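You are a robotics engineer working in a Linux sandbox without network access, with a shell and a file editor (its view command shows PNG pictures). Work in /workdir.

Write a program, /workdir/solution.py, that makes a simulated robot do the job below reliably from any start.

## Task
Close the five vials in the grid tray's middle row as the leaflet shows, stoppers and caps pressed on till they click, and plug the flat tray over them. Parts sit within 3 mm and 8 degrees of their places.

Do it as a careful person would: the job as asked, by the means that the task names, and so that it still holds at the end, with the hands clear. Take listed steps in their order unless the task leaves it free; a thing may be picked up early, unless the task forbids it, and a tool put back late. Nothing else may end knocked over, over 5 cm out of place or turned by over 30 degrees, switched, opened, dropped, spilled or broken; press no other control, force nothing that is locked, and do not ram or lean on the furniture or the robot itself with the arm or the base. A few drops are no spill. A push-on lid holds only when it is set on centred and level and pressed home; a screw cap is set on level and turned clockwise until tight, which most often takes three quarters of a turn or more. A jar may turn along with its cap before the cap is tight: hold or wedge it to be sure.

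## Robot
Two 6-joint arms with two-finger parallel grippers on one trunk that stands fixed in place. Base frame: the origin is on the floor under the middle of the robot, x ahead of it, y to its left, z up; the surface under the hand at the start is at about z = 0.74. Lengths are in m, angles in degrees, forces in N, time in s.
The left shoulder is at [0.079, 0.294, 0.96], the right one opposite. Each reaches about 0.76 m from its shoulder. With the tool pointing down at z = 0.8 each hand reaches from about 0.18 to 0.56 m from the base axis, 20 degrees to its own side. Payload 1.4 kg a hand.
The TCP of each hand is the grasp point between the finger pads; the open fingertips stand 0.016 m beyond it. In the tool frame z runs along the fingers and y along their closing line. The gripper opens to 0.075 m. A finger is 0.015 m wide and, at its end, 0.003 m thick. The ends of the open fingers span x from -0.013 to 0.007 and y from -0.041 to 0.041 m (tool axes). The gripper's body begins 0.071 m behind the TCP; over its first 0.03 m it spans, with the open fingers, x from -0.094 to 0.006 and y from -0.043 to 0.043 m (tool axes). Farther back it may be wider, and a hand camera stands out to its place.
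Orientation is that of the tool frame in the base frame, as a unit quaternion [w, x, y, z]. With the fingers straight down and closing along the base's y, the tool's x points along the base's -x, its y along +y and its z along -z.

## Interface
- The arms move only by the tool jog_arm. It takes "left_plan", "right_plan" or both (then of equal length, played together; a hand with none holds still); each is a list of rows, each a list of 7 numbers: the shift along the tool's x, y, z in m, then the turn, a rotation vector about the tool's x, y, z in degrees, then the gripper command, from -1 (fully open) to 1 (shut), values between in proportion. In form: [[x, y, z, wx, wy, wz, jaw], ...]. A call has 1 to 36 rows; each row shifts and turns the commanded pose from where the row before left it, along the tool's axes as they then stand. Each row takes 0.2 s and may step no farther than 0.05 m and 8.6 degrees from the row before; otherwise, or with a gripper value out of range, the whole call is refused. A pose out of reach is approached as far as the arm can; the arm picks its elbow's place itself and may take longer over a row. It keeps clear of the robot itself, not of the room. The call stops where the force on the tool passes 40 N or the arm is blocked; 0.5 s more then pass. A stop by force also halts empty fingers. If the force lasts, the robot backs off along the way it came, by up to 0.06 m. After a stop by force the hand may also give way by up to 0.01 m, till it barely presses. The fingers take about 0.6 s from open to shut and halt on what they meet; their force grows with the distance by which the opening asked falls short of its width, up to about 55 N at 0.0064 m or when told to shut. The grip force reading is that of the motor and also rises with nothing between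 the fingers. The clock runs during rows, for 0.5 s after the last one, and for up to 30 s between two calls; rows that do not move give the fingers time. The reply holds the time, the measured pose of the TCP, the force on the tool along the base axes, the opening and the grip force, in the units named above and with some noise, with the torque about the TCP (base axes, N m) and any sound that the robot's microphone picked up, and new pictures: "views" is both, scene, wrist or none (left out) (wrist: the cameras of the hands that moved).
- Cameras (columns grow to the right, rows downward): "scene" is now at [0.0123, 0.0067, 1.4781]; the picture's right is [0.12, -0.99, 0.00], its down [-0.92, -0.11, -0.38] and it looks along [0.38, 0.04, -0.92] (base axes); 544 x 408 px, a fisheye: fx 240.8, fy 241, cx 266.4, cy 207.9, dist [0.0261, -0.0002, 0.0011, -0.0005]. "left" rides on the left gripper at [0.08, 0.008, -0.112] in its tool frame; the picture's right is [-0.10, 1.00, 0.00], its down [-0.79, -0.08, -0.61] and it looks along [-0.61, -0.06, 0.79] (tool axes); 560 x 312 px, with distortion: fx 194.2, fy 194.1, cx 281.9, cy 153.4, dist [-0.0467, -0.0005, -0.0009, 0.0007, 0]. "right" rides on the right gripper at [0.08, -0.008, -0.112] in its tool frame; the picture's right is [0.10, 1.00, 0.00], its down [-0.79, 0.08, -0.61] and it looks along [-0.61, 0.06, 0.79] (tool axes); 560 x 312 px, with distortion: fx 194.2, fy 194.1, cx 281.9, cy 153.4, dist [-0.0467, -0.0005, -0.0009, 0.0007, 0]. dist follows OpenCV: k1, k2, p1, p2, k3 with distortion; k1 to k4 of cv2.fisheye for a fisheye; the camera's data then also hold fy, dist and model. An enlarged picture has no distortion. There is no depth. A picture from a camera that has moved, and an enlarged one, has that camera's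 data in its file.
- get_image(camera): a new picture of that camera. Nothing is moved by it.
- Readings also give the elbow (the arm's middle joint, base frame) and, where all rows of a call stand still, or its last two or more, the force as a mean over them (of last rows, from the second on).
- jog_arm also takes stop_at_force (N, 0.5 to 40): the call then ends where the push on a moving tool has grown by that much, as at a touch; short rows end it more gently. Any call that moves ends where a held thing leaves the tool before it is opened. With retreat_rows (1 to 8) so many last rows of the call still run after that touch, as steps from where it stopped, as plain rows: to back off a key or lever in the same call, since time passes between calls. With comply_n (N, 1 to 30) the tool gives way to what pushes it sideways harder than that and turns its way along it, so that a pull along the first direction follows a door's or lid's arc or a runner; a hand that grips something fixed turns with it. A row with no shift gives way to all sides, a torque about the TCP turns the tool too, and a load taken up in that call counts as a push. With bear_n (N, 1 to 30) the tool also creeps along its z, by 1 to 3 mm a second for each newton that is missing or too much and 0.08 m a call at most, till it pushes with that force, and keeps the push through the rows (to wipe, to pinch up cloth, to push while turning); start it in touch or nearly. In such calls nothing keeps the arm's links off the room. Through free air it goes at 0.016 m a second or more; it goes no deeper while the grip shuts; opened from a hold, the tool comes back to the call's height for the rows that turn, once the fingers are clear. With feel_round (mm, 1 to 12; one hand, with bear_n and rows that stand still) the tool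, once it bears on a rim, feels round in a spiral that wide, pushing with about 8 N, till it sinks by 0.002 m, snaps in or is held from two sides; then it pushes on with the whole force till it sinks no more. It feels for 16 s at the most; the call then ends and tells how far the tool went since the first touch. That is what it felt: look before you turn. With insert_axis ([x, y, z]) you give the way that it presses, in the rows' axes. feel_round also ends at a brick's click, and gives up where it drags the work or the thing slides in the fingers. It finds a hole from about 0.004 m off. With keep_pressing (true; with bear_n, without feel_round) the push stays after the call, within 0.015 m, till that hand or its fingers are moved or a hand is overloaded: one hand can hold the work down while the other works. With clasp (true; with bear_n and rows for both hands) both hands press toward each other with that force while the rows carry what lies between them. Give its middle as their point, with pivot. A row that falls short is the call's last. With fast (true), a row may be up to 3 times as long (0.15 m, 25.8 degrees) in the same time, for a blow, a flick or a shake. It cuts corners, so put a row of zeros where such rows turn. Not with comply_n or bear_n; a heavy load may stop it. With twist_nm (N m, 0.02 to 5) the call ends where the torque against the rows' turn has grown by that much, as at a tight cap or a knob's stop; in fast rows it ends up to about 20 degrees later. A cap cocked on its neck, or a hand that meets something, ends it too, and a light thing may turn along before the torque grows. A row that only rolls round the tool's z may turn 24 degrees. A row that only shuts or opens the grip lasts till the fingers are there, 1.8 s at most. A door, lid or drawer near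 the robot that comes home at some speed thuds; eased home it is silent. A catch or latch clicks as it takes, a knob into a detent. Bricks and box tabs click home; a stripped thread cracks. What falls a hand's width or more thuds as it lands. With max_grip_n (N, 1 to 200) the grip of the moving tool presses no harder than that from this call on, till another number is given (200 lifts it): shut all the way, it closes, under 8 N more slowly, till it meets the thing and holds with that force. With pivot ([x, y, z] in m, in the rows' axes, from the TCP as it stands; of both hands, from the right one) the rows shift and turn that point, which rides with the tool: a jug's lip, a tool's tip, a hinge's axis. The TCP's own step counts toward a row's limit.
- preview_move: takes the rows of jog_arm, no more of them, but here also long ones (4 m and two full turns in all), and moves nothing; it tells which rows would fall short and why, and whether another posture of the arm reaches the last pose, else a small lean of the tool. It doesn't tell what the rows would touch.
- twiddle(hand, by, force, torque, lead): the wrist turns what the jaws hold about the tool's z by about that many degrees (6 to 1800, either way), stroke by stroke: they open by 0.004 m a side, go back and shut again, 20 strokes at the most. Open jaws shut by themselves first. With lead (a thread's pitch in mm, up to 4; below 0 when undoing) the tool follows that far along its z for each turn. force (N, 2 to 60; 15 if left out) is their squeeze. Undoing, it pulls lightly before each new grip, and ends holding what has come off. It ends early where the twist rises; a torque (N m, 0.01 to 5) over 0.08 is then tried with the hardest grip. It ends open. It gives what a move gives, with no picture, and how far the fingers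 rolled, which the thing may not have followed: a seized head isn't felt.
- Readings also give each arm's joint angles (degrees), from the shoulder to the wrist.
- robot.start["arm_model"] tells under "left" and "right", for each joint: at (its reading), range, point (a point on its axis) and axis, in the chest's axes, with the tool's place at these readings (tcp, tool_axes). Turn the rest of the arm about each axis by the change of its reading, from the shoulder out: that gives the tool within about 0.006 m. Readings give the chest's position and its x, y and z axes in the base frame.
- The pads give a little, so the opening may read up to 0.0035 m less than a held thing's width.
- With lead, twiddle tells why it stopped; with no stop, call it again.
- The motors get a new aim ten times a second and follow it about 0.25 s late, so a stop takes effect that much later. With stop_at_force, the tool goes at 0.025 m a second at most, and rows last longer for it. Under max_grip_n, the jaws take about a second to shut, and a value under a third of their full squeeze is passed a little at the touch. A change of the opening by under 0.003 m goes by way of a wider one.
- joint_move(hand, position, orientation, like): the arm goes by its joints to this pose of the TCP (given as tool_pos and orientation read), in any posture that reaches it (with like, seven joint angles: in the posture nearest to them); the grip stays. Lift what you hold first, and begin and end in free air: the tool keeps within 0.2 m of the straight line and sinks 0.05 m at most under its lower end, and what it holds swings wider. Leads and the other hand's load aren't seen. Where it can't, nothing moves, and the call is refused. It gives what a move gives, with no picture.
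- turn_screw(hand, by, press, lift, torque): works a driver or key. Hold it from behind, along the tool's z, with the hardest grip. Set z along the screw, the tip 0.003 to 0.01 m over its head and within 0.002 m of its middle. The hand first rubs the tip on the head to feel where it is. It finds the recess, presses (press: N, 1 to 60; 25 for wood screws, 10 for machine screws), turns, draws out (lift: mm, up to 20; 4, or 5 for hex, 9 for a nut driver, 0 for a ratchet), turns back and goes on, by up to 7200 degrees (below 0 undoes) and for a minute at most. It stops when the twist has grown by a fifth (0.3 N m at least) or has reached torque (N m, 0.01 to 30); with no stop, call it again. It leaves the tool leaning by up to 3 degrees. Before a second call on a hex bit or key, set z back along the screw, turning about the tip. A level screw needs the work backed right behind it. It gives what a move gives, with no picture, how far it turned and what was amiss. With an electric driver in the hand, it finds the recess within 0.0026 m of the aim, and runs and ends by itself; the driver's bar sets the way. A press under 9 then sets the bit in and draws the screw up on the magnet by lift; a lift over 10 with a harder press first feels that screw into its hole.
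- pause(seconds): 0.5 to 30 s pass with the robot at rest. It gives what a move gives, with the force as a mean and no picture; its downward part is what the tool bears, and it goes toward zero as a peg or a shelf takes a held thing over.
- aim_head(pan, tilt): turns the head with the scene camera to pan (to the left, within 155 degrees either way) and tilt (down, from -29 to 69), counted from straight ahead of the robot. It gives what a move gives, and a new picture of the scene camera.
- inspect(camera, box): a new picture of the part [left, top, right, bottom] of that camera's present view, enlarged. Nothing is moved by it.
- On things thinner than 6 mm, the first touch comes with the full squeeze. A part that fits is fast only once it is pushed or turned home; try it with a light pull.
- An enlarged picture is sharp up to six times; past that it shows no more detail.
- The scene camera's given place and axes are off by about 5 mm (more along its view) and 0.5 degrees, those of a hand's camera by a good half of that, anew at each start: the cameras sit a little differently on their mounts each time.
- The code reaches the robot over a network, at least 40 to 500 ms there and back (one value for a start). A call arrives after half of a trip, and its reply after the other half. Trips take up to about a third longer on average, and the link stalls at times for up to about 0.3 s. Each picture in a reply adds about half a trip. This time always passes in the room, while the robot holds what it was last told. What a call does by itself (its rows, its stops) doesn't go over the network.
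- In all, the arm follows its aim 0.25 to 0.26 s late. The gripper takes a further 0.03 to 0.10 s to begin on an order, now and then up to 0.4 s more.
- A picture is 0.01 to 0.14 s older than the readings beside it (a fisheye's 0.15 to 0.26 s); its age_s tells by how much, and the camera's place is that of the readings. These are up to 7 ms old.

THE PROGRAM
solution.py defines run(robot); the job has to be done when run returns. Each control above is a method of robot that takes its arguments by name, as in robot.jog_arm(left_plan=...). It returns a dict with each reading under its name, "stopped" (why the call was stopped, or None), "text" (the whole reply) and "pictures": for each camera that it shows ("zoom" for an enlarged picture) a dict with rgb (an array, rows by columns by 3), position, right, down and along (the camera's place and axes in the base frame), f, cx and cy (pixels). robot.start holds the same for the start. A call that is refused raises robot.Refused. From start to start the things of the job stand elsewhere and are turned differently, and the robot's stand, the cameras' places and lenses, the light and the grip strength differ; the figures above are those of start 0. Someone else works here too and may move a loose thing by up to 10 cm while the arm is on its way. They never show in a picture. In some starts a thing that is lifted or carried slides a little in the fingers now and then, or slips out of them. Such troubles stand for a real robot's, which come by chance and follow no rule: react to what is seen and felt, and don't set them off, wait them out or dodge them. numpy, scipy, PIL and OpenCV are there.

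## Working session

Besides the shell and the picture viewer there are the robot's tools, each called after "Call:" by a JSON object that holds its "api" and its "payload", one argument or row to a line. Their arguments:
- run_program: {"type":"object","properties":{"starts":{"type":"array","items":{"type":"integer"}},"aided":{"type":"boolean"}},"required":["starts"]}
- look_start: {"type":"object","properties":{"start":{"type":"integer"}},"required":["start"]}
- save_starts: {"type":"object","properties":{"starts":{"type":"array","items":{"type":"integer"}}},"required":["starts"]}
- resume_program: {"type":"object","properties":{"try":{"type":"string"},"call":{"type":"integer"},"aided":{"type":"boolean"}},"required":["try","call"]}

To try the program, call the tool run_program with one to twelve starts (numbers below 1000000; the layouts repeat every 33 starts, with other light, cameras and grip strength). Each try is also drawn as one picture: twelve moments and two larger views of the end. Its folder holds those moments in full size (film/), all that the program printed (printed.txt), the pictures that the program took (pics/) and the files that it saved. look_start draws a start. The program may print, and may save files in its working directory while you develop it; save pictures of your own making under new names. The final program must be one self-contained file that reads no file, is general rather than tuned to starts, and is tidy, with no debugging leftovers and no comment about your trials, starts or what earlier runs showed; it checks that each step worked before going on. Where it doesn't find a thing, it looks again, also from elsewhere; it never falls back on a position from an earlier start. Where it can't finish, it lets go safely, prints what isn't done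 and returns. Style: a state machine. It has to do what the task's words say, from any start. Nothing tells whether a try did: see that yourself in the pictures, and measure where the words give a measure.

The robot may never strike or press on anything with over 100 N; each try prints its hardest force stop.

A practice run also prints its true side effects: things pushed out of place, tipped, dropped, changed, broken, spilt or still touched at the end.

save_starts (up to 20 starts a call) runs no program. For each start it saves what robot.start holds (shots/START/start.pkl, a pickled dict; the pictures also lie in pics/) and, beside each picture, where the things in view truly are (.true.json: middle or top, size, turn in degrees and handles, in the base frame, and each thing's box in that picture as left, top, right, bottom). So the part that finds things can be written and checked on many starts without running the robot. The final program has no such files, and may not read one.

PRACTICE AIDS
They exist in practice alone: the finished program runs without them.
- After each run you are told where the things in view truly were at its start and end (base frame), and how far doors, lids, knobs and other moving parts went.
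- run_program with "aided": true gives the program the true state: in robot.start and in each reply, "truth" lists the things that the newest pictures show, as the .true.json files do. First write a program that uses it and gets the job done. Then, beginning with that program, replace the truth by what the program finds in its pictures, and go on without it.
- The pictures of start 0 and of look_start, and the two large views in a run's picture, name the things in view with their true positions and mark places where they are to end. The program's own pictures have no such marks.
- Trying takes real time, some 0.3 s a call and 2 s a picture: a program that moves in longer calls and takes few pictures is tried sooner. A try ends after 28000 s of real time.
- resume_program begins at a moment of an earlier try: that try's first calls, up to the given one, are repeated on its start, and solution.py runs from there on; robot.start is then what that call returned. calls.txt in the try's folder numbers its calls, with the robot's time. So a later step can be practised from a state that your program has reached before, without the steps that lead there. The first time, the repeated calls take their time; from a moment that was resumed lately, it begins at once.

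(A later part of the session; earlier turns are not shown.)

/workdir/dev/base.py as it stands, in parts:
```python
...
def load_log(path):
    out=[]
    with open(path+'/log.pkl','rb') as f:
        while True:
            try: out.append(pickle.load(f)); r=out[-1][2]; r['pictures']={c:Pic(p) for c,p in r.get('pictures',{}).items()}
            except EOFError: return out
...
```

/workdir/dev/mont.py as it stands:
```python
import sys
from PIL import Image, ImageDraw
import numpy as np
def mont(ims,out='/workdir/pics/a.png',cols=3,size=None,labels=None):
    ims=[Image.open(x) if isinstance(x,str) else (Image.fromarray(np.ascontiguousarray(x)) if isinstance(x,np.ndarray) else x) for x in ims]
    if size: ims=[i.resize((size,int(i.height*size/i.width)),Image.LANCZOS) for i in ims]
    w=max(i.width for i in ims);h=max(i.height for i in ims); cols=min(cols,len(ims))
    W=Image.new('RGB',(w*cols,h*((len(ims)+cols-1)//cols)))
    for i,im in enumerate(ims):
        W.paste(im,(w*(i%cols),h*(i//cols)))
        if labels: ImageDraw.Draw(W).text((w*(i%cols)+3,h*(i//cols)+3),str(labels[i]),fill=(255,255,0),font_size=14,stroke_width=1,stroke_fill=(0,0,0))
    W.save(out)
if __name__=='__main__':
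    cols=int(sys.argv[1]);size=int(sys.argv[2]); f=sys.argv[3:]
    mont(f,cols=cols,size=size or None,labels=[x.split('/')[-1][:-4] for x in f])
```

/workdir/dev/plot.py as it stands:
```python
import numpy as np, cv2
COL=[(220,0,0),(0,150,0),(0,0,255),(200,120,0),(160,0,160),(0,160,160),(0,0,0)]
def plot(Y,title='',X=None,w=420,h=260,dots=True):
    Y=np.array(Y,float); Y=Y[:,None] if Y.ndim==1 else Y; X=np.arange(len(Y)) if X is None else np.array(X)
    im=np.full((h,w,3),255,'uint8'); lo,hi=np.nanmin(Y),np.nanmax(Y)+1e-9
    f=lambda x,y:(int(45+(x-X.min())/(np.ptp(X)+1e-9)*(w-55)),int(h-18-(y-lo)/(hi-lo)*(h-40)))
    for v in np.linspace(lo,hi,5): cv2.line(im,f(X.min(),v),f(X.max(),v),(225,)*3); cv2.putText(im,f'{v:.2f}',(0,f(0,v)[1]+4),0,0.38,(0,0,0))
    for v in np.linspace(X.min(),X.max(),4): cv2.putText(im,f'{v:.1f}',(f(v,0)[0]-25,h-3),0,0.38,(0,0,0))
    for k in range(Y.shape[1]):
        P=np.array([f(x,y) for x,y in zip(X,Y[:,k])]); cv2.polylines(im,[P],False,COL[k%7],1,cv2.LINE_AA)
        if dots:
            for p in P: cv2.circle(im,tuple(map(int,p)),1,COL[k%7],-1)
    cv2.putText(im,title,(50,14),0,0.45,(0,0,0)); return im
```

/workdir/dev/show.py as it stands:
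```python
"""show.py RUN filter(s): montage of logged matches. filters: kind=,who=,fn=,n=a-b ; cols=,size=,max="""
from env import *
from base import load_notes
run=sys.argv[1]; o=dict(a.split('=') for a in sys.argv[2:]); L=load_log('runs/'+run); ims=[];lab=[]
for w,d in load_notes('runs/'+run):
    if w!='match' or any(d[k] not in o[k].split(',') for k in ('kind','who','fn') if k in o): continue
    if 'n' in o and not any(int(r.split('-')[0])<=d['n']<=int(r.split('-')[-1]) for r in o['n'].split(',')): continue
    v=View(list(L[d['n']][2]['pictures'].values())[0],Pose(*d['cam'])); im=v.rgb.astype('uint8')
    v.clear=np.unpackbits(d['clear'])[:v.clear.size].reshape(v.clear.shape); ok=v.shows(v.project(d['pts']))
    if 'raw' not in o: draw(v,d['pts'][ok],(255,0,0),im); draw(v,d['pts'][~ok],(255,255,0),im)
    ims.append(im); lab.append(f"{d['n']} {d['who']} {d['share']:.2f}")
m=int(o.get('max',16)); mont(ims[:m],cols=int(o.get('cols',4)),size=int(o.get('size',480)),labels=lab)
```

Call:
{"api": "run_program", "payload": {
  "starts": [0,8,9,3,10],
  "aided": true
}}

```text
start 0: the program ran to its end; ended at 266 s after 117 calls; force stops 0; side effects: none; picture: runs/023_start0/film.png
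truly, at the start (base frame, m): long white grid tray middle [0.512, -0.025, 0.754], turned -92.0 degrees; powder vial middle [0.706, 0.33, 0.764], turned 165.0 degrees; powder vial middle [0.412, 0.044, 0.764], turned -95.0 degrees; powder vial middle [0.386, 0.253, 0.764], turned -173.0 degrees; powder vial middle [0.324, 0.004, 0.764], turned -20.0 degrees; powder vial middle [0.268, 0.114, 0.764], turned -79.0 degrees; flat white cover tray middle [0.611, -0.365, 0.774], turned 180.0 degrees; long grey stopper middle [0.409, -0.005, 0.746], turned -143.0 degrees; blue vial cap middle [0.427, -0.218, 0.747], turned 166.0 degrees; long grey stopper middle [0.692, 0.267, 0.746], turned 32.0 degrees; blue vial cap middle [0.444, 0.161, 0.747], turned -4.0 degrees; long grey stopper middle [0.428, 0.284, 0.746], turned 117.0 degrees; blue vial cap middle [0.376, -0.26, 0.747], turned 17.0 degrees; long grey stopper middle [0.553, 0.189, 0.746], turned -125.0 degrees; blue vial cap middle [0.381, -0.072, 0.747], turned -97.0 degrees; long grey stopper middle [0.332, 0.126, 0.746], turned -82.0 degrees
truly, at the end (base frame, m): long white grid tray middle [0.512, -0.025, 0.754], turned -92.0 degrees; powder vial middle [0.706, 0.33, 0.764], turned 165.0 degrees; powder vial middle [0.412, 0.044, 0.764], turned -95.0 degrees; powder vial middle [0.386, 0.253, 0.764], turned -173.0 degrees; powder vial middle [0.324, 0.004, 0.764], turned -20.0 degrees; powder vial middle [0.268, 0.114, 0.764], turned -79.0 degrees; flat white cover tray middle [0.512, -0.025, 0.791], turned 88.0 degrees; long grey stopper middle [0.409, -0.005, 0.746], turned -143.0 degrees; blue vial cap middle [0.427, -0.218, 0.747], turned 166.0 degrees; long grey stopper middle [0.692, 0.267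, 0.746], turned 32.0 degrees; blue vial cap middle [0.444, 0.161, 0.747], turned -4.0 degrees; long grey stopper middle [0.428, 0.284, 0.746], turned 117.0 degrees; blue vial cap middle [0.376, -0.26, 0.747], turned 17.0 degrees; long grey stopper middle [0.553, 0.189, 0.746], turned -125.0 degrees; blue vial cap middle [0.381, -0.072, 0.747], turned -97.0 degrees; blue vial cap middle [0.418, -0.36, 0.747], turned -88.0 degrees
                                                                                                                                                                                                                                                                                                                                                                                                                                                                                                                                                                                                                                                                                                                                                                                                                                                                                                                                                                                                                                                                                                                                                                                                                                                                                                                                                                                                                                                                                                                                                                                                                                                                                                                                                                                                                                                                                                                                                                                                                                              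                                                                                                                                                                                                                                                                                                                                                                                                                                                                                    
END; [3 3 3 3 3]; True; {'pick': 1, 'hand_over': 1, 'insert': 1}

start 8: the program ran to its end; ended at 256 s after 120 calls; force stops 0; side effects: none; picture: runs/023_start8/film.png
truly, at the start (base frame, m): long white grid tray middle [0.607, 0.071, 0.754], turned -90.0 degrees; powder vial middle [0.524, 0.388, 0.764], turned 69.0 degrees; powder vial middle [0.35, 0.247, 0.764], turned 56.0 degrees; powder vial middle [0.539, 0.248, 0.764], turned -124.0 degrees; powder vial middle [0.419, 0.302, 0.764], turned 27.0 degrees; powder vial middle [0.34, 0.11, 0.764], turned -13.0 degrees; flat white cover tray middle [0.677, -0.104, 0.774], turned 2.0 degrees; long grey stopper middle [0.644, 0.378, 0.746], turned 2.0 degrees; blue vial cap middle [0.403, 0.002, 0.747], turned 53.0 degrees; long grey stopper middle [0.511, 0.13, 0.746], turned 36.0 degrees; blue vial cap middle [0.481, -0.029, 0.747], turned -159.0 degrees; long grey stopper middle [0.447, 0.216, 0.746], turned 148.0 degrees; blue vial cap middle [0.448, -0.236, 0.747], turned -129.0 degrees; long grey stopper middle [0.55, 0.323, 0.746], turned -21.0 degrees; blue vial cap middle [0.425, -0.098, 0.747], turned 146.0 degrees; long grey stopper middle [0.495, 0.206, 0.746], turned -83.0 degrees
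truly, at the end (base frame, m): long white grid tray middle [0.608, 0.072, 0.754], turned -90.0 degrees; powder vial middle [0.524, 0.388, 0.764], turned 69.0 degrees; powder vial middle [0.35, 0.247, 0.764], turned 56.0 degrees; powder vial middle [0.539, 0.248, 0.764], turned -124.0 degrees; powder vial middle [0.419, 0.302, 0.764], turned 27.0 degrees; powder vial middle [0.34, 0.11, 0.764], turned -13.0 degrees; flat white cover tray middle [0.608, 0.072, 0.791], turned -90.0 degrees; blue vial cap middle [0.403, 0.002, 0.747], turned 53.0 degrees; long grey stopper middle [0.511, 0.13, 0.746], turned 36.0 degrees; blue vial cap middle [0.481, -0.029, 0.747], turned -159.0 degrees; long grey stopper middle [0.447, 0.216, 0.746], turned 148.0 degrees; blue vial cap middle [0.448, -0.236, 0.747], turned -129.0 degrees; blue vial cap middle [0.425, -0.098, 0.747], turned 146.0 degrees; long grey stopper middle [0.495, 0.206, 0.746], turned -83.0 degrees; blue vial cap middle [0.458, 0.046, 0.747], turned -74.0 degrees; agar dish middle [0.425, -0.445, 0.746], turned 90.0 degrees
                                                                                                                                                                                                                                                                                                                                                                                                                                                                                                                                                                                                                                                                                                                                                                                                                                                                                                                                                                                                                                                                                                                                                                                                                                                                                                                                                    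                                                                                                                                                                                                                                                                                                                                                                                                                                                                                                                                                                                                                                                                                                                                                                                                                                                                                                                                                                                                                                                                                                                                                                              
END; [3 3 3 3 3]; True; {'pick': 1, 'hand_over': 1, 'insert': 1}

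start 9: the program ran to its end; ended at 238 s after 117 calls; force stops 0; side effects: none; picture: runs/023_start9/film.png
truly, at the start (base frame, m): long white grid tray middle [0.514, -0.08, 0.754], turned 101.0 degrees; powder vial middle [0.449, 0.241, 0.764], turned 29.0 degrees; powder vial middle [0.595, 0.191, 0.764], turned 101.0 degrees; powder vial middle [0.356, 0.048, 0.764], turned -42.0 degrees; powder vial middle [0.473, 0.158, 0.764], turned 20.0 degrees; powder vial middle [0.348, -0.006, 0.764], turned -130.0 degrees; flat white cover tray middle [0.48, -0.452, 0.781], turned 10.0 degrees; blue vial cap middle [0.319, 0.223, 0.747], turned 2.0 degrees; long grey stopper middle [0.352, 0.143, 0.746], turned 36.0 degrees; blue vial cap middle [0.377, -0.147, 0.747], turned 94.0 degrees; blue vial cap middle [0.304, -0.236, 0.747], turned 60.0 degrees; long grey stopper middle [0.356, -0.075, 0.746], turned 29.0 degrees; blue vial cap middle [0.285, -0.065, 0.747], turned 2.0 degrees; long grey stopper middle [0.287, 0.022, 0.746], turned 58.0 degrees; blue vial cap middle [0.272, -0.116, 0.747], turned -129.0 degrees; agar dish middle [0.375, -0.525, 0.746], turned 90.0 degrees
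truly, at the end (base frame, m): long white grid tray middle [0.515, -0.081, 0.754], turned 101.0 degrees; powder vial middle [0.449, 0.241, 0.764], turned 29.0 degrees; powder vial middle [0.595, 0.191, 0.764], turned 101.0 degrees; powder vial middle [0.356, 0.048, 0.764], turned -42.0 degrees; powder vial middle [0.473, 0.158, 0.764], turned 20.0 degrees; powder vial middle [0.348, -0.006, 0.764], turned -130.0 degrees; flat white cover tray middle [0.515, -0.081, 0.791], turned -79.0 degrees; long grey stopper middle [0.546, 0.13, 0.746], turned -169.0 degrees; blue vial cap middle [0.319, 0.223, 0.747], turned 2.0 degrees; blue vial cap middle [0.377, -0.147, 0.747], turned 94.0 degrees; long grey stopper middle [0.606, 0.112, 0.746], turned -139.0 degrees; blue vial cap middle [0.304, -0.236, 0.747], turned 60.0 degrees; long grey stopper middle [0.356, -0.075, 0.746], turned 29.0 degrees; blue vial cap middle [0.285, -0.065, 0.747], turned 2.0 degrees; blue vial cap middle [0.272, -0.116, 0.747], turned -129.0 degrees; agar dish middle [0.375, -0.525, 0.746], turned 90.0 degrees
                                                                                                                                                                                                                                                                                                                                                                                                                                                                                                                                                                                                                                                                                                                                                                                                                                                                                                                                                                                                                                                                                                                                                                                                                                                                                                                                               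                                                                                                                                                                                                                                                                                                                                                                                                                                                                                                                                                                                                                                                                                                                                                                                                                                                                                                                                                                                                                                                                                                                                                                                   
END; [3 3 3 3 3]; True; {'pick': 1, 'hand_over': 1, 'insert': 1}

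start 3: the program ran to its end; ended at 509 s after 283 calls; force stops 0; side effects: close cover is still touched; picture: runs/023_start3/film.png
truly, at the start (base frame, m): long white grid tray middle [0.596, 0.073, 0.754], turned -89.0 degrees; powder vial middle [0.459, 0.278, 0.764], turned 170.0 degrees; powder vial middle [0.382, 0.282, 0.764], turned 166.0 degrees; powder vial middle [0.357, 0.362, 0.764], turned -101.0 degrees; powder vial middle [0.395, 0.219, 0.764], turned -22.0 degrees; powder vial middle [0.416, 0.164, 0.764], turned -98.0 degrees; flat white cover tray middle [0.655, -0.204, 0.779], turned -130.0 degrees; long grey stopper middle [0.511, 0.354, 0.746], turned -132.0 degrees; blue vial cap middle [0.372, -0.166, 0.747], turned 119.0 degrees; long grey stopper middle [0.655, 0.264, 0.746], turned 69.0 degrees; blue vial cap middle [0.419, -0.079, 0.747], turned -61.0 degrees; long grey stopper middle [0.458, 0.03, 0.746], turned -51.0 degrees; blue vial cap middle [0.387, 0.099, 0.747], turned -133.0 degrees; long grey stopper middle [0.502, 0.205, 0.746], turned -3.0 degrees; blue vial cap middle [0.36, -0.035, 0.747], turned -59.0 degrees; long grey stopper middle [0.541, 0.277, 0.746], turned 154.0 degrees
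truly, at the end (base frame, m): long white grid tray middle [0.596, 0.073, 0.754], turned -89.0 degrees; powder vial middle [0.459, 0.278, 0.764], turned 170.0 degrees; powder vial middle [0.382, 0.282, 0.764], turned 166.0 degrees; powder vial middle [0.357, 0.362, 0.764], turned -101.0 degrees; powder vial middle [0.395, 0.219, 0.764], turned -22.0 degrees; powder vial middle [0.416, 0.164, 0.764], turned -98.0 degrees; flat white cover tray middle [0.149, 0.558, 0.95], turned -116.0 degrees; blue vial cap middle [0.372, -0.166, 0.747], turned 119.0 degrees; long grey stopper middle [0.655, 0.264, 0.746], turned 69.0 degrees; blue vial cap middle [0.419, -0.079, 0.747], turned -61.0 degrees; long grey stopper middle [0.458, 0.03, 0.746], turned -51.0 degrees; blue vial cap middle [0.387, 0.099, 0.747], turned -133.0 degrees; long grey stopper middle [0.502, 0.205, 0.746], turned -3.0 degrees; blue vial cap middle [0.36, -0.035, 0.747], turned -59.0 degrees; blue vial cap middle [0.478, 0.136, 0.747], turned -138.0 degrees; agar dish middle [0.425, -0.445, 0.746], turned 90.0 degrees
                                                                                                                                                                                                                                                                                                                                                                                                                                                                                                                                                                                                                                                                                                                                                                                                                                                                                                                                                                                                                                                                                                                                                                                                                                                                                                                                               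                                                                                                                                                                                                                                                                                                                                                                                                                                                                                                                                                                                                                                                                                                                                                                   
END; [3 3 3 3 3]; False; {'pick': 2, 'hand_over': 2, 'insert': 1, 'set_down': 1}; #119 align: the left arm cannot reach that far; #191 carry: the left arm cannot reach that far; #201 choose: no way is found to move the cover; #210 choose: no way is found to move the cover; #219 choose: no way is found to move the cover; #228 choose: no way is found to move the cover; #237 choose: no way is found to move the cover; #246 choose: no way is found to move the cover

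start 10: the program ran to its end; ended at 248 s after 127 calls; force stops 0; side effects: none; picture: runs/023_start10/film.png
truly, at the start (base frame, m): long white grid tray middle [0.64, -0.067, 0.754], turned -86.0 degrees; powder vial middle [0.654, 0.267, 0.764], turned 101.0 degrees; powder vial middle [0.663, 0.141, 0.764], turned 0.0 degrees; powder vial middle [0.437, -0.034, 0.764], turned 47.0 degrees; powder vial middle [0.413, 0.172, 0.764], turned 160.0 degrees; powder vial middle [0.456, -0.121, 0.764], turned -117.0 degrees; flat white cover tray middle [0.562, -0.35, 0.78], turned -14.0 degrees; long grey stopper middle [0.559, 0.211, 0.746], turned -129.0 degrees; blue vial cap middle [0.487, -0.218, 0.747], turned 77.0 degrees; long grey stopper middle [0.443, 0.049, 0.746], turned -146.0 degrees; blue vial cap middle [0.422, -0.457, 0.747], turned 67.0 degrees; long grey stopper middle [0.53, -0.175, 0.746], turned 90.0 degrees; blue vial cap middle [0.567, -0.248, 0.747], turned 72.0 degrees; long grey stopper middle [0.471, 0.14, 0.746], turned 165.0 degrees; blue vial cap middle [0.526, 0.011, 0.747], turned -84.0 degrees; long grey stopper middle [0.514, 0.054, 0.746], turned -158.0 degrees
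truly, at the end (base frame, m): long white grid tray middle [0.641, -0.07, 0.754], turned -86.0 degrees; powder vial middle [0.654, 0.267, 0.764], turned 101.0 degrees; powder vial middle [0.663, 0.141, 0.764], turned 0.0 degrees; powder vial middle [0.437, -0.034, 0.764], turned 47.0 degrees; powder vial middle [0.413, 0.172, 0.764], turned 160.0 degrees; powder vial middle [0.456, -0.121, 0.764], turned -117.0 degrees; flat white cover tray middle [0.641, -0.07, 0.791], turned 94.0 degrees; long grey stopper middle [0.559, 0.211, 0.746], turned -129.0 degrees; blue vial cap middle [0.487, -0.218, 0.747], turned 77.0 degrees; long grey stopper middle [0.443, 0.049, 0.746], turned -146.0 degrees; blue vial cap middle [0.422, -0.457, 0.747], turned 67.0 degrees; long grey stopper middle [0.53, -0.175, 0.746], turned 90.0 degrees; blue vial cap middle [0.567, -0.248, 0.747], turned 72.0 degrees; long grey stopper middle [0.471, 0.14, 0.746], turned 165.0 degrees; blue vial cap middle [0.526, 0.011, 0.747], turned -84.0 degrees; long grey stopper middle [0.514, 0.054, 0.746], turned -158.0 degrees
                                                                                                                                                                                                                                                                                                                                                                                                                                                                                                                                                                                                                                                                                                                                                                                                                                                                                                                                                                                                                                                                                                                                                                                                                                                                                                                                     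                                                                                                                                                                                                                                                                                                                                                                                                                                                                                                                                                                                                                                                                                                                                                                                                                                                                                                                                                                                                                                                                                                                                                                                             
END; [3 3 3 3 3]; True; {'pick': 1, 'hand_over': 1, 'insert': 1}
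```

```bash
cd /workdir; grep -v learn runs/023_start3/printed.txt | cut -c1-420 | head -90
```

```text
#0 t=0 SURVEY cover [3 3 3 3 3]
    #10 tray [-8.6 -0.9 11.4] [-0.3 -0.9 -0.2] tilt 0.9 1.0 156
   seen [5, 5, 5, 1] tray [610.2  68.9 768. ] 91.7
#10 t=10 CALIBRATE cover [3 3 3 3 3]
#26 t=75 SURVEY cover [3 3 3 3 3]
    #35 tray [-8.6 -0.9 11.4] [-0.3 -0.9 -0.2] tilt 0.9 1.0 156
   seen [5, 5, 5, 1] tray [610.2  69.  768. ] 91.7
   errors [ 0.2 -0.4  0.   0.4  0.5 -2.1  0.1 -0.3 -0.3 -0.1 -0.1] [14.8 -4.7  0.4] mount [ 2.7 -2.   0.3]
#35 t=82 CALIBRATE cover [3 3 3 3 3]
#52 t=133 SURVEY cover [3 3 3 3 3]
    #62 tray [-8.6 -0.9 11.4] [-0.3 -0.9 -0.2] tilt 0.9 1.0 156
   seen [5, 5, 5, 1] tray [610.2  69.  768. ] 91.7
   errors [-0.1 -0.4 -0.1 -0.6 -0.6 -1.6 -0.2 -0.2 -0.1 -0.1 -0.2] [13.9 -3.3 -0.3] mount [ 4.7  0.8 -2.3]
#62 t=142 CHOOSE cover [3 3 3 3 3]
   plan right seat air cost 6.6 part [ 671.1 -210.5  748.5] tilt 3 slant 40 [-21.1   0.   67.1] [  2.  58. -29.  28.  31. -39.] [ 25.  14.  27.   6.  24. -62.]
#62 t=142 PICK cover [3 3 3 3 3]
    #65 cover [-1.6  0.  -5.7] [-1.  -0.4 -0.2] tilt 3.4 0.99 173 [12.5 -6.5 -1.8] 3 0.7
#72 t=174 HAND_OVER cover [3 3 3 3 3]
    #74 cover [ -9.3   3.4 -10.5] [ 0.8  9.9 -0.2] tilt 15.3 0.93 159 [11.1 -4.9 -6.7] 25 -0.0
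    #81 cover [-1.8 -0.9 -0. ] [-0.7  0.2 -0.6] tilt 27.3 0.86 170 [10.8 -4.8 -8.1] 38 0.0
   plan left seat 2 cost 3.0 part [507.3 -63.3 845.2] tilt 27 slant 55 [-51.9   0.   65.3] [-29.  24.  22.  -7. -39.  62.] [ -7.  69. -50.  58. -55.  78.]
#91 t=218 CARRY cover [3 3 3 3 3]
    #93 cover [-2.3  1.9  1.2] [ 0.3  1.6 -0. ] tilt 3.0 0.52 86 [ 9.4 -3.4 -4.4] 11 -0.5
    #93 tray [-0. -0. -0.] [-0.  0. -0.] tilt 0.0 0.99 146
#93 t=222 ALIGN cover [3 3 3 3 3]
    #95 cover [1.5 1.2 6.6] [ 0.1 -0.4 -0. ] tilt 1.0 0.88 131 [11.3 -4.1  0.7] 10 -0.5
    #95 tray [-0.  0. -0.] [ 0.  0. -0.] tilt 0.0 0.99 121
    #103 cover [1.2 1.7 5.1] [ 0.2 -0.6  0.1] tilt 0.7 0.88 138 [10.5 -4.   0. ] 8 -0.3
    #103 tray [-0.  0. -0.] [ 0.  0. -0.] tilt 0.0 0.99 119
#103 t=233 INSERT cover [3 3 3 3 3]
    lower (1.2 2.3 14.4|-2) (0.3 -2.9 10.0|-1) (0.5 -1.2 11.3|-2) (-0.2 1.5 9.9|-2) (1.4 0.5 9.7|3) (3.6 0.3 10.2|3) (2.6 0.4 9.8|3) (1.9 0.9 9.4|3) (3.2 0.7 9.8|6) turn 2.6 w 55.3
    lower (0.6 -0.1 10.7|5) P(0.5 -0.3 9.1|9) turn 0.3 w 55.3
    lower turn 0.0 w 55.3
    lower turn 0.0 w 55.2
    #118 cover [9.5 5.6 4.9] [ 4.5 -8.1  0.5] tilt 9.5 0.94 133 [13.9 -3.9 -0.8] 11 0.4
    #118 tray [ 0.  0. -0.] [-0.  0. -0.] tilt 0.0 0.99 119
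#119 t=254 ALIGN cover [3 3 3 3 3]
align: the left arm cannot reach that far
#119 t=254 RECOVER cover [3 3 3 3 3]
#121 t=257 SURVEY cover [3 3 3 3 3]
    #131 tray [-8.6 -0.9 11.3] [-0.3 -0.8 -0.2] tilt 0.9 1.0 156
   seen [5, 5, 5, 0] tray [610.1  68.9 768. ] 91.7
#131 t=269 CHOOSE cover [3 3 3 3 3]
   plan left seat table cost 29.0 part [610.1  68.9 757.7] tilt 0 slant 60 [-51.3  -1.4  57.4] [ -37.   88.  -77.  122.   45. -151.] [-53.  76. -50.  14.  40. -37.]
#131 t=269 SET_DOWN cover [3 3 3 3 3]
    #134 cover [ 0.2 -1.4 -2. ] [ 0.5  0.6 -0.1] tilt 3.6 0.88 115 [18.1 -4.   2.5] 4 1.4
    lower (1.1 -1.0 13.1|0) (0.9 0.3 10.5|-1) (0.3 0.1 8.9|-1) (0.7 -0.1 9.0|-1) (1.1 0.3 6.3|-0) (0.4 -0.4 5.5|1) (1.4 -0.0 5.3|2) (1.8 -0.6 3.9|1) (1.8 -0.9 3.1|2) (2.9 -0.2 3.1|2) (3.8 0.0 2.8|2) (3.3 -0.3 2.7|2) (3.1 -0.7 2.6|3) (2.7 -1.0 2.9|2) (1.9 -1.6 3.0|3) (2.0 -1.3 2.9|4) (2.2 -0.8 2.8|5) (1.8 -1.1 2.4|5) turn 6.4 w 55.2
#155 t=316 SURVEY cover [3 3 3 3 3]
    #165 tray [-8.7 -0.9 11.4] [-0.3 -0.8 -0.2] tilt 0.9 0.99 155
   seen [5, 5, 5, 1] tray [610.2  68.9 768. ] 91.7
#165 t=327 CHOOSE cover [3 3 3 3 3]
   plan right seat air cost 9.0 part [ 595.9 -188.3  744. ] tilt 1 slant 50 [-21.4   0.   65.9] [ 17.  37.  21. -17. -13.  13.] [ 30.  52. -39.  56.  47. -67.]
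#165 t=327 PICK cover [3 3 3 3 3]
    #167 cover [-1.1  4.2 -1.1] [ 1.3  0.7 -0. ] tilt 0.9 0.98 173 [16.8 -4.7 -1.6] 0 -0.4
#177 t=364 HAND_OVER cover [3 3 3 3 3]
    #179 cover [ 1.9 -1.   1.2] [ 0.5 -1.2 -0.3] tilt 6.9 0.8 144 [15.8 -1.6  0.3] 7 -0.2
    #182 cover [-3.1 -2.7 -0.4] [-1.3  0.5 -0.1] tilt 5.6 0.82 158 [13.5 -3.8  0.6] 6 0.5
   plan left seat 2 cost 3.0 part [503.   67.5 849.7] tilt 6 slant 55 [-36.9   0.   65.3] [-13.  19.  20.  12. -46.  51.] [ -8.  69. -50.  56. -55.  75.]
#191 t=404 CARRY cover [3 3 3 3 3]
carry: the left arm cannot reach that far
#191 t=404 RECOVER cover [3 3 3 3 3]
#191 t=404 SURVEY cover [3 3 3 3 3]
    #201 tray [-8.6 -0.9 11.4] [-0.3 -0.8 -0.2] tilt 0.9 1.0 156
   seen [5, 5, 5, 0] tray [610.1  68.9 768. ] 91.7
#201 t=415 CHOOSE cover [3 3 3 3 3]
choose: no way is found to move the cover
#201 t=415 RECOVER cover [3 3 3 3 3]
#201 t=415 SURVEY cover [3 3 3 3 3]
    #210 tray [-8.6 -0.9 11.3] [-0.3 -0.8 -0.2] tilt 0.9 1.0 156
   seen [5, 5, 5, 0] tray [610.1  68.9 768. ] 91.7
#210 t=424 CHOOSE cover [3 3 3 3 3]
choose: no way is found to move the cover
#210 t=424 RECOVER cover [3 3 3 3 3]
#210 t=424 SURVEY cover [3 3 3 3 3]
    #219 tray [-8.6 -0.9 11.4] [-0.3 -0.8 -0.2] tilt 0.9 0.99 155
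   seen [5, 5, 5, 0] tray [610.1  68.9 768. ] 91.7
#219 t=433 CHOOSE cover [3 3 3 3 3]
choose: no way is found to move the cover
#219 t=433 RECOVER cover [3 3 3 3 3]
#219 t=433 SURVEY cover [3 3 3 3 3]
    #228 tray [-8.6 -0.9 11.4] [-0.3 -0.8 -0.2] tilt 0.9 0.99 155
   seen [5, 5, 5, 0] tray [610.1  68.9 768. ] 91.7
#228 t=443 CHOOSE cover [3 3 3 3 3]
choose: no way is found to move the cover
#228 t=443 RECOVER cover [3 3 3 3 3]
#228 t=443 SURVEY cover [3 3 3 3 3]
    #237 tray [-8.6 -0.9 11.3] [-0.3 -0.8 -0.2] tilt 0.9 0.99 155
   seen [5, 5, 5, 0] tray [610.1  68.9 768. ] 91.7
#237 t=452 CHOOSE cover [3 3 3 3 3]
choose: no way is found to move the cover
```

```bash
cd /workdir && for s in 0 8 9 10; do echo "== $s"; grep -v learn runs/023_start$s/printed.txt | sed -n '/CHOOSE/,$p' | cut -c1-380 | grep -v '^ *$'; done
```

```text
== 0
#60 t=143 CHOOSE cover [3 3 3 3 3]
   plan right seat air cost 7.8 part [ 609.6 -369.7  811.4] tilt 179 slant 140 [-36.6  -0.   49.2] [ -8.  47.   9.  -6.   6. -10.] [ 25.  49.  13. -64.  56.  89.]
#60 t=143 PICK cover [3 3 3 3 3]
    #62 cover [-0.7  1.8 -4.3] [0.2 1.1 0. ] tilt 179.5 0.92 196 [-2.1 -2.7 -1.3] 180 -0.2
#69 t=172 HAND_OVER cover [3 3 3 3 3]
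    #72 cover [-0.   0.8 -0.2] [-0.2 -0.2  0. ] tilt 89.1 0.76 105 [ 0.2 -1.5  0.8] 90 -0.6
    #75 cover [ 2.4 -3.5 -7.4] [2.4 1.5 0.4] tilt 85.9 0.84 125 [ 4.4 -6.8 -4.3] 89 -0.5
   plan left seat 2 cost 3.2 part [515.4  37.  946.6] tilt 89 slant 40 [ 8.9  0.  67.1] [-18.  29.  54. -79.  -3. -92.] [-29.  62. -41.  49. -36.  54.]
#86 t=216 CARRY cover [3 3 3 3 3]
    #88 cover [-2.1  0.6  2.5] [-0.8  2.6 -0.1] tilt 3.2 0.69 101 [ 1.8 -4.8 -1.5] 4 -0.5
    #88 tray [-0.1 -0.  -0. ] [ 0.  0. -0.] tilt 0.0 0.99 140
#88 t=224 ALIGN cover [3 3 3 3 3]
    #90 cover [-4.   0.5  2.4] [-0.8  3.5  0.2] tilt 1.3 0.93 125 [ 0.3 -4.3 -0.6] 0 -0.8
    #90 tray [ 0.  0. -0.] [0. 0. 0.] tilt 0.0 1.0 121
    #97 cover [-4.   0.7  2.3] [-0.7  3.6  0.1] tilt 0.1 0.92 119 [ 0.2 -4.5  0.1] 1 0.2
    #97 tray [ 0. -0. -0.] [ 0.  0. -0.] tilt 0.0 1.0 122
#97 t=235 INSERT cover [3 3 3 3 3]
    lower (0.5 1.1 17.7|-0) (0.4 1.1 17.3|-0) (-0.5 -0.9 10.8|0) (-0.2 0.4 11.2|0) (-0.3 0.1 8.3|-0) (-0.8 0.4 7.9|1) (0.1 -0.2 6.7|0) (0.4 -0.1 6.3|0) (0.7 -0.2 5.8|0) (0.7 -0.1 2.6|1) (0.2 0.1 -0.8|0) (-0.5 0.6 -1.5|1) (-0.1 0.1 -2.0|4) (0.6 -0.4 -2.8|8) turn 0.7 w 54.1
    #112 cover [-2.4 -0.4  3.9] [-1.   2.4 -0.2] tilt 1.8 0.89 108 [ 0.4 -4.9 -1. ] 2 0.0
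    #112 tray [ 0.1 -0.1 -0. ] [0. 0. 0.] tilt 0.0 0.97 115
#114 t=254 CHECK cover [3 3 3 3 3]
    #117 cover [-0.9 -0.5  0.2] [-0.2  0.6 -0.1] tilt 0.6 0.93 223 [-0.3 -4.5  1.4] 0 0.3
    #117 tray [-0.1  0.  -0. ] [0. 0. 0.] tilt 0.0 1.0 118
#117 t=266 FINISH cover [3 3 3 3 3]
[3 3 3 3 3]
END; [3 3 3 3 3]; True; {'pick': 1, 'hand_over': 1, 'insert': 1}
== 8
#60 t=121 CHOOSE cover [3 3 3 3 3]
   plan right seat air cost 19.2 part [682.  -99.9 809.6] tilt 180 slant 145 [-51.1  -0.   48.8] [ 21.  68. -37.  26. -10.  14.] [ 17.  22.   0.  44.  29. -28.]
#60 t=121 PICK cover [3 3 3 3 3]
    #63 cover [-0.9  1.2 -3.3] [ 0.4 -0.1 -0.1] tilt 179.6 0.91 203 [ 4.   5.5 -2.1] 180 -0.1
#73 t=173 HAND_OVER cover [3 3 3 3 3]
    #76 cover [ 0.8 -4.5  0.9] [ 2.   1.3 -1.4] tilt 165.2 0.49 82 [4.9 4.2 0.1] 167 0.7
    #80 cover [ 0.7 -3.5  1.5] [-0.5  0.  -0.6] tilt 167.8 0.95 125 [ 4.1  3.4 -0.8] 168 0.9
   plan left seat 2 cost 4.4 part [486.7 -78.7 986.4] tilt 168 slant 90 [ 69.8 -27.6  60.7] [-23.  34.  32. -53. -26. -87.] [-45.  80. -18. -62.  54.  91.]
#90 t=212 CARRY cover [3 3 3 3 3]
    #93 cover [-2.5 -3.2 -1.4] [-0.3  0.7 -0.2] tilt 2.3 0.88 177 [ 2.8  4.7 -0.1] 1 -0.3
    #93 tray [0.1 0.6 0. ] [-0.   0.   0.1] tilt 0.0 0.53 40
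#93 t=222 ALIGN cover [3 3 3 3 3]
    #95 cover [-3.9 -3.1 -1. ] [-0.1  1.1  0.2] tilt 0.7 0.87 174 [1.6 5.2 0.5] 1 -0.1
    #95 tray [ 0.1 -0.1 -0. ] [0. 0. 0.] tilt 0.0 0.87 75
    #98 cover [-3.2 -3.2 -0.3] [-0.   0.6  0.6] tilt 0.4 0.78 156 [2.3 4.7 1.4] 2 0.3
    #98 tray [ 0. -0. -0.] [ 0.  0. -0.] tilt 0.0 0.9 80
#98 t=227 INSERT cover [3 3 3 3 3]
    lower P(-0.7 1.0 15.2|-2) P(-0.7 1.3 14.2|3) P(-0.0 0.3 12.8|-1) P(0.1 0.2 12.5|4) P(0.9 -0.8 11.0|1) P(0.7 -1.0 10.2|2) P(1.1 -0.6 9.6|2) P(0.4 -0.0 8.2|-3) P(-0.0 -0.3 7.0|4) P(0.2 -0.1 6.3|1) P(0.1 -0.2 5.1|6) P(-0.0 0.1 4.1|6) P(-0.4 0.2 4.0|3) P(0.3 -0.5 -0.5|6) P(0.3 -0.4 -0.7|6) P(0.8 -0.5 -0.9|8) turn 1.1 w 15.5
    #115 cover [-4.6 -2.6  0.4] [0.4 1.4 0.2] tilt 0.2 0.93 186 [ 0.9  5.2 -0.1] 2 0.2
    #115 tray [ 0.5  0.1 -0. ] [0.  0.  0.1] tilt 0.0 0.98 84
#117 t=243 CHECK cover [3 3 3 3 3]
    #120 cover [-1.3  0.2 -0.4] [0.1 1.6 0.2] tilt 1.5 0.89 225 [2.3 5.2 0.8] 0 0.7
    #120 tray [ 0.4  0.  -0. ] [-0.   0.   0.1] tilt 0.0 1.0 120
#120 t=255 FINISH cover [3 3 3 3 3]
[3 3 3 3 3]
END; [3 3 3 3 3]; True; {'pick': 1, 'hand_over': 1, 'insert': 1}
== 9
#60 t=129 CHOOSE cover [3 3 3 3 3]
   plan right seat air cost 7.7 part [ 470.4 -461.3  816.9] tilt 164 slant 165 [-3.2 -0.  48.5] [-17.  40.  12.  14.  -4. -29.] [ 32.  42. -31.  45.  31.  38.]
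#60 t=129 PICK cover [3 3 3 3 3]
    #62 cover [-1.4  5.8 -4.5] [-0.2  1.8 -1.2] tilt 164.6 0.98 189 [ -9.3 -12.5  -1.9] 164 0.1
#70 t=153 HAND_OVER cover [3 3 3 3 3]
    #72 cover [2.5 1.9 0.1] [-1.1  0.4  0.2] tilt 142.2 0.84 149 [ -2.4 -11.    0.4] 142 -0.2
    #77 cover [-1.2 -1.1 -5.7] [ 1.3  0.8 -0.2] tilt 138.3 0.69 97 [ -4.2 -11.4  -3.7] 140 -0.6
   plan left seat 2 cost 4.3 part [ 466.6   29.3 1010.7] tilt 140 slant 90 [ 61.5 -31.4  60.7] [ -8.  24.   2.  22. -36. -43.] [-60.  81. -22. -60.  50.  89.]
#87 t=191 CARRY cover [3 3 3 3 3]
    #89 cover [-2.2  0.2 -2.2] [ 0.2  1.4 -1. ] tilt 2.8 0.72 152 [ -5.1 -10.9   1.3] 2 0.1
    #89 tray [-0. -0.  0.] [ 0. -0.  0.] tilt 0.0 0.6 27
#89 t=199 ALIGN cover [3 3 3 3 3]
    #91 cover [-2.3  1.  -1.9] [ 0.3  1.2 -1. ] tilt 0.3 0.93 194 [ -5.6 -10.2   1.7] 1 -0.1
    #91 tray [-0.   0.1  0. ] [0.  0.  0.1] tilt 0.0 0.94 63
    #99 cover [-1.6  2.8 -1.7] [-0.2  1.  -0.9] tilt 0.7 0.86 183 [-6.1 -9.9  1.6] 1 0.1
    #99 tray [ 0. -0.  0.] [ 0.  0. -0.] tilt 0.0 0.94 61
#99 t=209 INSERT cover [3 3 3 3 3]
    lower P(0.8 -0.3 17.0|4) P(0.2 0.6 14.3|3) P(0.5 0.2 12.6|3) P(0.3 -0.1 12.2|2) P(-0.1 -0.2 11.9|4) P(0.5 0.0 10.9|7) turn 0.2 w 15.6
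    lower P(-0.1 -0.1 4.6|0) P(-0.2 0.1 3.9|-0) P(0.2 -0.3 2.2|4) P(0.1 -0.4 1.8|5) P(0.4 -0.4 0.9|6) turn 1.1 w 15.6
    #112 cover [-2.1  2.  -1.2] [ 0.1  0.9 -0.9] tilt 0.3 0.91 192 [ -6.2 -10.5   1.6] 1 0.1
    #112 tray [ 0.8 -0.5  0. ] [0.  0.  0.3] tilt 0.0 1.0 77
#114 t=225 CHECK cover [3 3 3 3 3]
    #117 cover [-0.9 -0.6  0.4] [-0.2  0.4  0.1] tilt 0.5 0.9 215 [ -5.  -10.8   1.6] 0 0.2
    #117 tray [-0.  -0.2  0. ] [0.  0.  0.1] tilt 0.0 0.98 121
#117 t=238 FINISH cover [3 3 3 3 3]
[3 3 3 3 3]
END; [3 3 3 3 3]; True; {'pick': 1, 'hand_over': 1, 'insert': 1}
== 10
#63 t=132 CHOOSE cover [3 3 3 3 3]
   plan right seat air cost 9.4 part [ 559.  -355.   746.2] tilt 2 slant 35 [ 9.3  0.  67.5] [-5. 43. -1. 15. -4.  8.] [ 23.  41. -26.  42.  43.  15.]
#63 t=132 PICK cover [3 3 3 3 3]
    #65 cover [-0.5 -0.3 -0.1] [ 0.5 -0.7  0.3] tilt 2.3 0.99 151 [-4.9 -5.4  0.5] 2 0.3
#70 t=158 HAND_OVER cover [3 3 3 3 3]
    #72 cover [ 2.1  0.7 -5.8] [-2.2 -2.  -0. ] tilt 37.1 0.77 109 [-6.4 -3.7 -3.1] 39 -0.0
    #76 cover [-1.3 -1.6  1.5] [ 0.6  1.  -0.6] tilt 41.6 0.81 103 [-7.3 -6.3 -2.3] 43 0.4
   plan left seat 2 cost 5.7 part [435.1  44.6 918.4] tilt 41 slant 90 [-67.  -28.   60.7] [-14.  23.   3.  22. -28. -60.] [-36.  73.   2. -75.  41. -88.]
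#87 t=196 CARRY cover [3 3 3 3 3]
    #89 cover [-1.5  2.6 -2.1] [0.5 1.5 0.4] tilt 6.9 0.81 168 [-6.1 -4.9 -0.5] 6 0.1
    #89 tray [-0.1 -0.   0. ] [-0.  0.  0.] tilt 0.0 0.97 37
#89 t=202 ALIGN cover [3 3 3 3 3]
    #91 cover [-2.9  2.6 -1.8] [ 0.   2.5 -0.2] tilt 1.2 0.91 185 [-7.4 -4.5  0.3] 1 -0.3
    #91 tray [-0.1  0.1  0. ] [-0.   0.   0.1] tilt 0.0 1.0 65
    #98 cover [-3.1  3.1 -2. ] [ 0.1  2.3 -0.1] tilt 0.4 0.93 190 [-7.7 -4.7  0.8] 2 0.1
    #98 tray [ 0.2 -0.1 -0. ] [-0.   0.  -0.1] tilt 0.0 1.0 75
#98 t=211 INSERT cover [3 3 3 3 3]
    lower P(0.4 0.6 15.3|0) P(0.8 0.5 15.4|3) P(0.0 1.0 11.7|3) P(0.4 1.0 10.8|3) P(0.9 -0.1 10.3|3) P(0.9 -0.4 10.2|0) P(0.5 -0.7 9.0|5) P(0.5 -0.5 9.2|-1) P(0.3 -0.2 8.6|5) P(-0.1 -0.5 8.8|5) P(0.5 -0.3 8.9|6) P(0.4 -0.5 8.8|5) P(0.4 -0.6 8.8|1) P(0.8 -0.1 8.3|5) P(0.5 -0.5 8.3|2) P(0.6 -0.8 7.7|6) P(1.0 -0.4 7.8|-0) P(0.8 -0.6 7.2|6) P(0.7 -1.2 6.7|8) turn 0.4 w 15.7
    lower P(0.1 0.3 -2.7|4) P(0.3 0.4 -2.9|6) P(-0.7 -0.2 -3.9|8) turn 1.0 w 15.6
    #122 cover [0.  2.1 0.9] [-0.2  0.5 -0.3] tilt 2.0 0.91 185 [-6.1 -4.5 -0.9] 3 -0.6
    #122 tray [ 1.7 -2.7  0. ] [-0.   0.   0.1] tilt 0.0 1.0 77
#124 t=236 CHECK cover [3 3 3 3 3]
    #127 cover [-1.5 -0.  -0.8] [-0.1  1.3 -0.1] tilt 1.3 0.87 222 [-6.2 -4.3  0.4] 0 -0.1
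    #127 tray [ 0.3  0.  -0. ] [ 0.  0. -0.] tilt 0.0 0.98 118
#127 t=247 FINISH cover [3 3 3 3 3]
[3 3 3 3 3]
END; [3 3 3 3 3]; True; {'pick': 1, 'hand_over': 1, 'insert': 1}
```

```bash
cd /workdir && cat > dev/tl.py <<'EOF'
"""tl.py RUN a b [name]: calls with openings, forces and the truth of a thing"""
from env import *
L=load_log('runs/'+sys.argv[1]); nm=sys.argv[4] if len(sys.argv)>4 else 'cover tray'
for i in range(int(sys.argv[2]),int(sys.argv[3])+1):
    n,k,r=L[i]; t=[x for x in (r.get('truth') or []) if x['name'].endswith(nm)]
    s=next((h for h in ('left','right') if h+'_plan' in k),None)
    o=[i,n,k.get('camera','')]
    if s: o+=[s,len(k[s+'_plan']),'t %.0f'%r['t'],np.array(r[s+'_tool_pos'])*1e3,'w %.1f'%(r[s+'_gripper_width']*1e3),'g %.0f'%r[s+'_gripper_force'],np.array(r[s+'_ft_force']),r.get('heard',''),r['stopped'] or '']
    print(*o,*[(np.round(np.array(x['centre'])*1e3).tolist(),x.get('tilt'),x['yaw']) for x in t[:1]])
EOF
python3 dev/tl.py 023_start3 63 93; python3 dev/show.py 023_start3 fn=sight_cover n=60-120 cols=3 size=560
```

```text
63 jog_arm  right 36 t 162 [ 633.5 -226.3  857.4] w 68.1 g 0 [-11.3   0.3   0.5]   ([655.0, -204.0, 779.0], 3, -130.0)
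64 jog_arm  right 1 t 163 [ 633.6 -226.3  857.5] w 68.1 g 0 [-10.3  -0.6   0.5]   ([655.0, -204.0, 779.0], 3, -130.0)
65 get_image right ([655.0, -204.0, 779.0], 3, -130.0)
66 jog_arm  right 3 t 165 [ 637.9 -223.3  850.4] w 68.1 g 0 [ 0.7 -0.4  3.4]   ([655.0, -204.0, 779.0], 3, -130.0)
67 jog_arm  right 2 t 166 [ 636.6 -222.7  844.8] w 68.1 g 0 [ 0.5 -0.5  1.8]   ([655.0, -204.0, 779.0], 3, -130.0)
68 jog_arm  right 6 t 168 [ 637.3 -220.5  818.8] w 68.1 g 0 [0.1 0.2 3.2]   ([655.0, -204.0, 779.0], 3, -130.0)
69 jog_arm  right 2 t 170 [ 636.5 -221.   811.8] w 68.1 g 0 [-6.6 -0.6  1.8]   ([655.0, -204.0, 779.0], 3, -130.0)
70 jog_arm  right 2 t 171 [ 638.4 -221.6  811.8] w 68.1 g 0 [-11.2  -0.9   1.4]   ([655.0, -204.0, 779.0], 3, -130.0)
71 jog_arm  right 3 t 172 [ 638.1 -221.5  811.4] w 53.8 g 54 [-3.  -0.7  3.2]   ([655.0, -204.0, 779.0], 3, -130.0)
72 jog_arm  right 4 t 174 [ 635.5 -223.2  821.7] w 53.8 g 54 [ 1.1  0.7 -6.7]   ([651.0, -207.0, 786.0], 2, -130.0)
73 jog_arm  right 24 t 179 [451.5 -82.1 895.3] w 53.8 g 54 [ 7.6  2.5 -3.5]   ([466.0, -60.0, 863.0], 25, -93.0)
74 get_image right ([466.0, -60.0, 863.0], 25, -93.0)
75 jog_arm  right 5 t 182 [457.7 -80.  906.4] w 53.8 g 54 [ 6.   1.1 -3.7]   ([476.0, -59.0, 876.0], 32, -93.0)
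76 jog_arm  right 3 t 183 [458.5 -79.9 909.6] w 53.8 g 54 [ 6.7  2.  -3.5]   ([478.0, -58.0, 881.0], 35, -93.0)
77 jog_arm  right 3 t 184 [458.5 -79.5 911.2] w 53.8 g 54 [ 5.1  2.2 -4.1]   ([479.0, -58.0, 883.0], 36, -93.0)
78 jog_arm  right 2 t 186 [458.4 -79.7 911.5] w 53.8 g 54 [ 5.8  2.  -3.6]   ([479.0, -58.0, 883.0], 37, -93.0)
79 jog_arm  left 36 t 194 [448.5  -7.1 978.3] w 67.7 g 0 [0.  0.8 3.1]   ([479.0, -58.0, 884.0], 38, -93.0)
80 jog_arm  left 7 t 196 [448.9  -7.9 944.1] w 67.7 g 0 [0.2 0.8 3.2]   ([479.0, -58.0, 884.0], 38, -93.0)
81 get_image left ([479.0, -58.0, 884.0], 38, -93.0)
82 jog_arm  left 3 t 198 [451.4  -8.4 936. ] w 67.7 g 0 [ 0.1 -0.6  3.8]   ([479.0, -58.0, 884.0], 38, -93.0)
83 jog_arm  left 2 t 199 [453.6  -6.6 935. ] w 67.7 g 0 [-0.5 -0.3  3.2]   ([479.0, -58.0, 884.0], 38, -93.0)
84 jog_arm  left 6 t 201 [462.9  -7.3 909.8] w 67.7 g 0 [-4.4  2.7  1.3]   ([479.0, -58.0, 884.0], 38, -93.0)
85 jog_arm  left 2 t 202 [465.   -7.5 907.1] w 67.7 g 0 [-4.9  1.2  1. ]   ([479.0, -58.0, 884.0], 38, -93.0)
86 jog_arm  left 2 t 203 [466.2  -7.4 906.4] w 67.7 g 0 [-6.9  2.5  0.8]   ([479.0, -58.0, 884.0], 38, -93.0)
87 jog_arm  left 3 t 205 [468.   -7.5 907.2] w 55.3 g 54 [ 2.6 -1.8  2.6]   ([479.0, -57.0, 884.0], 38, -93.0)
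88 jog_arm  right 5 t 207 [460.7 -78.6 914.1] w 67.7 g 0 [-5.3 -1.9 -1.8]   ([477.0, -56.0, 882.0], 37, -93.0)
89 jog_arm  right 8 t 209 [441.1 -76.1 946.6] w 67.9 g 0 [ 3.6 -0.2 -2.8]   ([476.0, -56.0, 880.0], 37, -93.0)
90 jog_arm  right 36 t 217 [ 153.6 -547.6  997.6] w 67.9 g 0 [-0.2  4.3 -2.9]   ([475.0, -55.0, 878.0], 37, -93.0)
91 jog_arm  right 1 t 218 [ 153.5 -547.7  997.7] w 67.9 g 0 [ 0.   3.4 -1.1]   ([475.0, -55.0, 878.0], 37, -93.0)
92 jog_arm  left 14 t 222 [598.4 127.3 889.7] w 55.3 g 54 [-7.9  0.  -1.8]   ([602.0, 79.0, 859.0], 11, -87.0)
93 inspect scene ([602.0, 79.0, 859.0], 11, -87.0)
```

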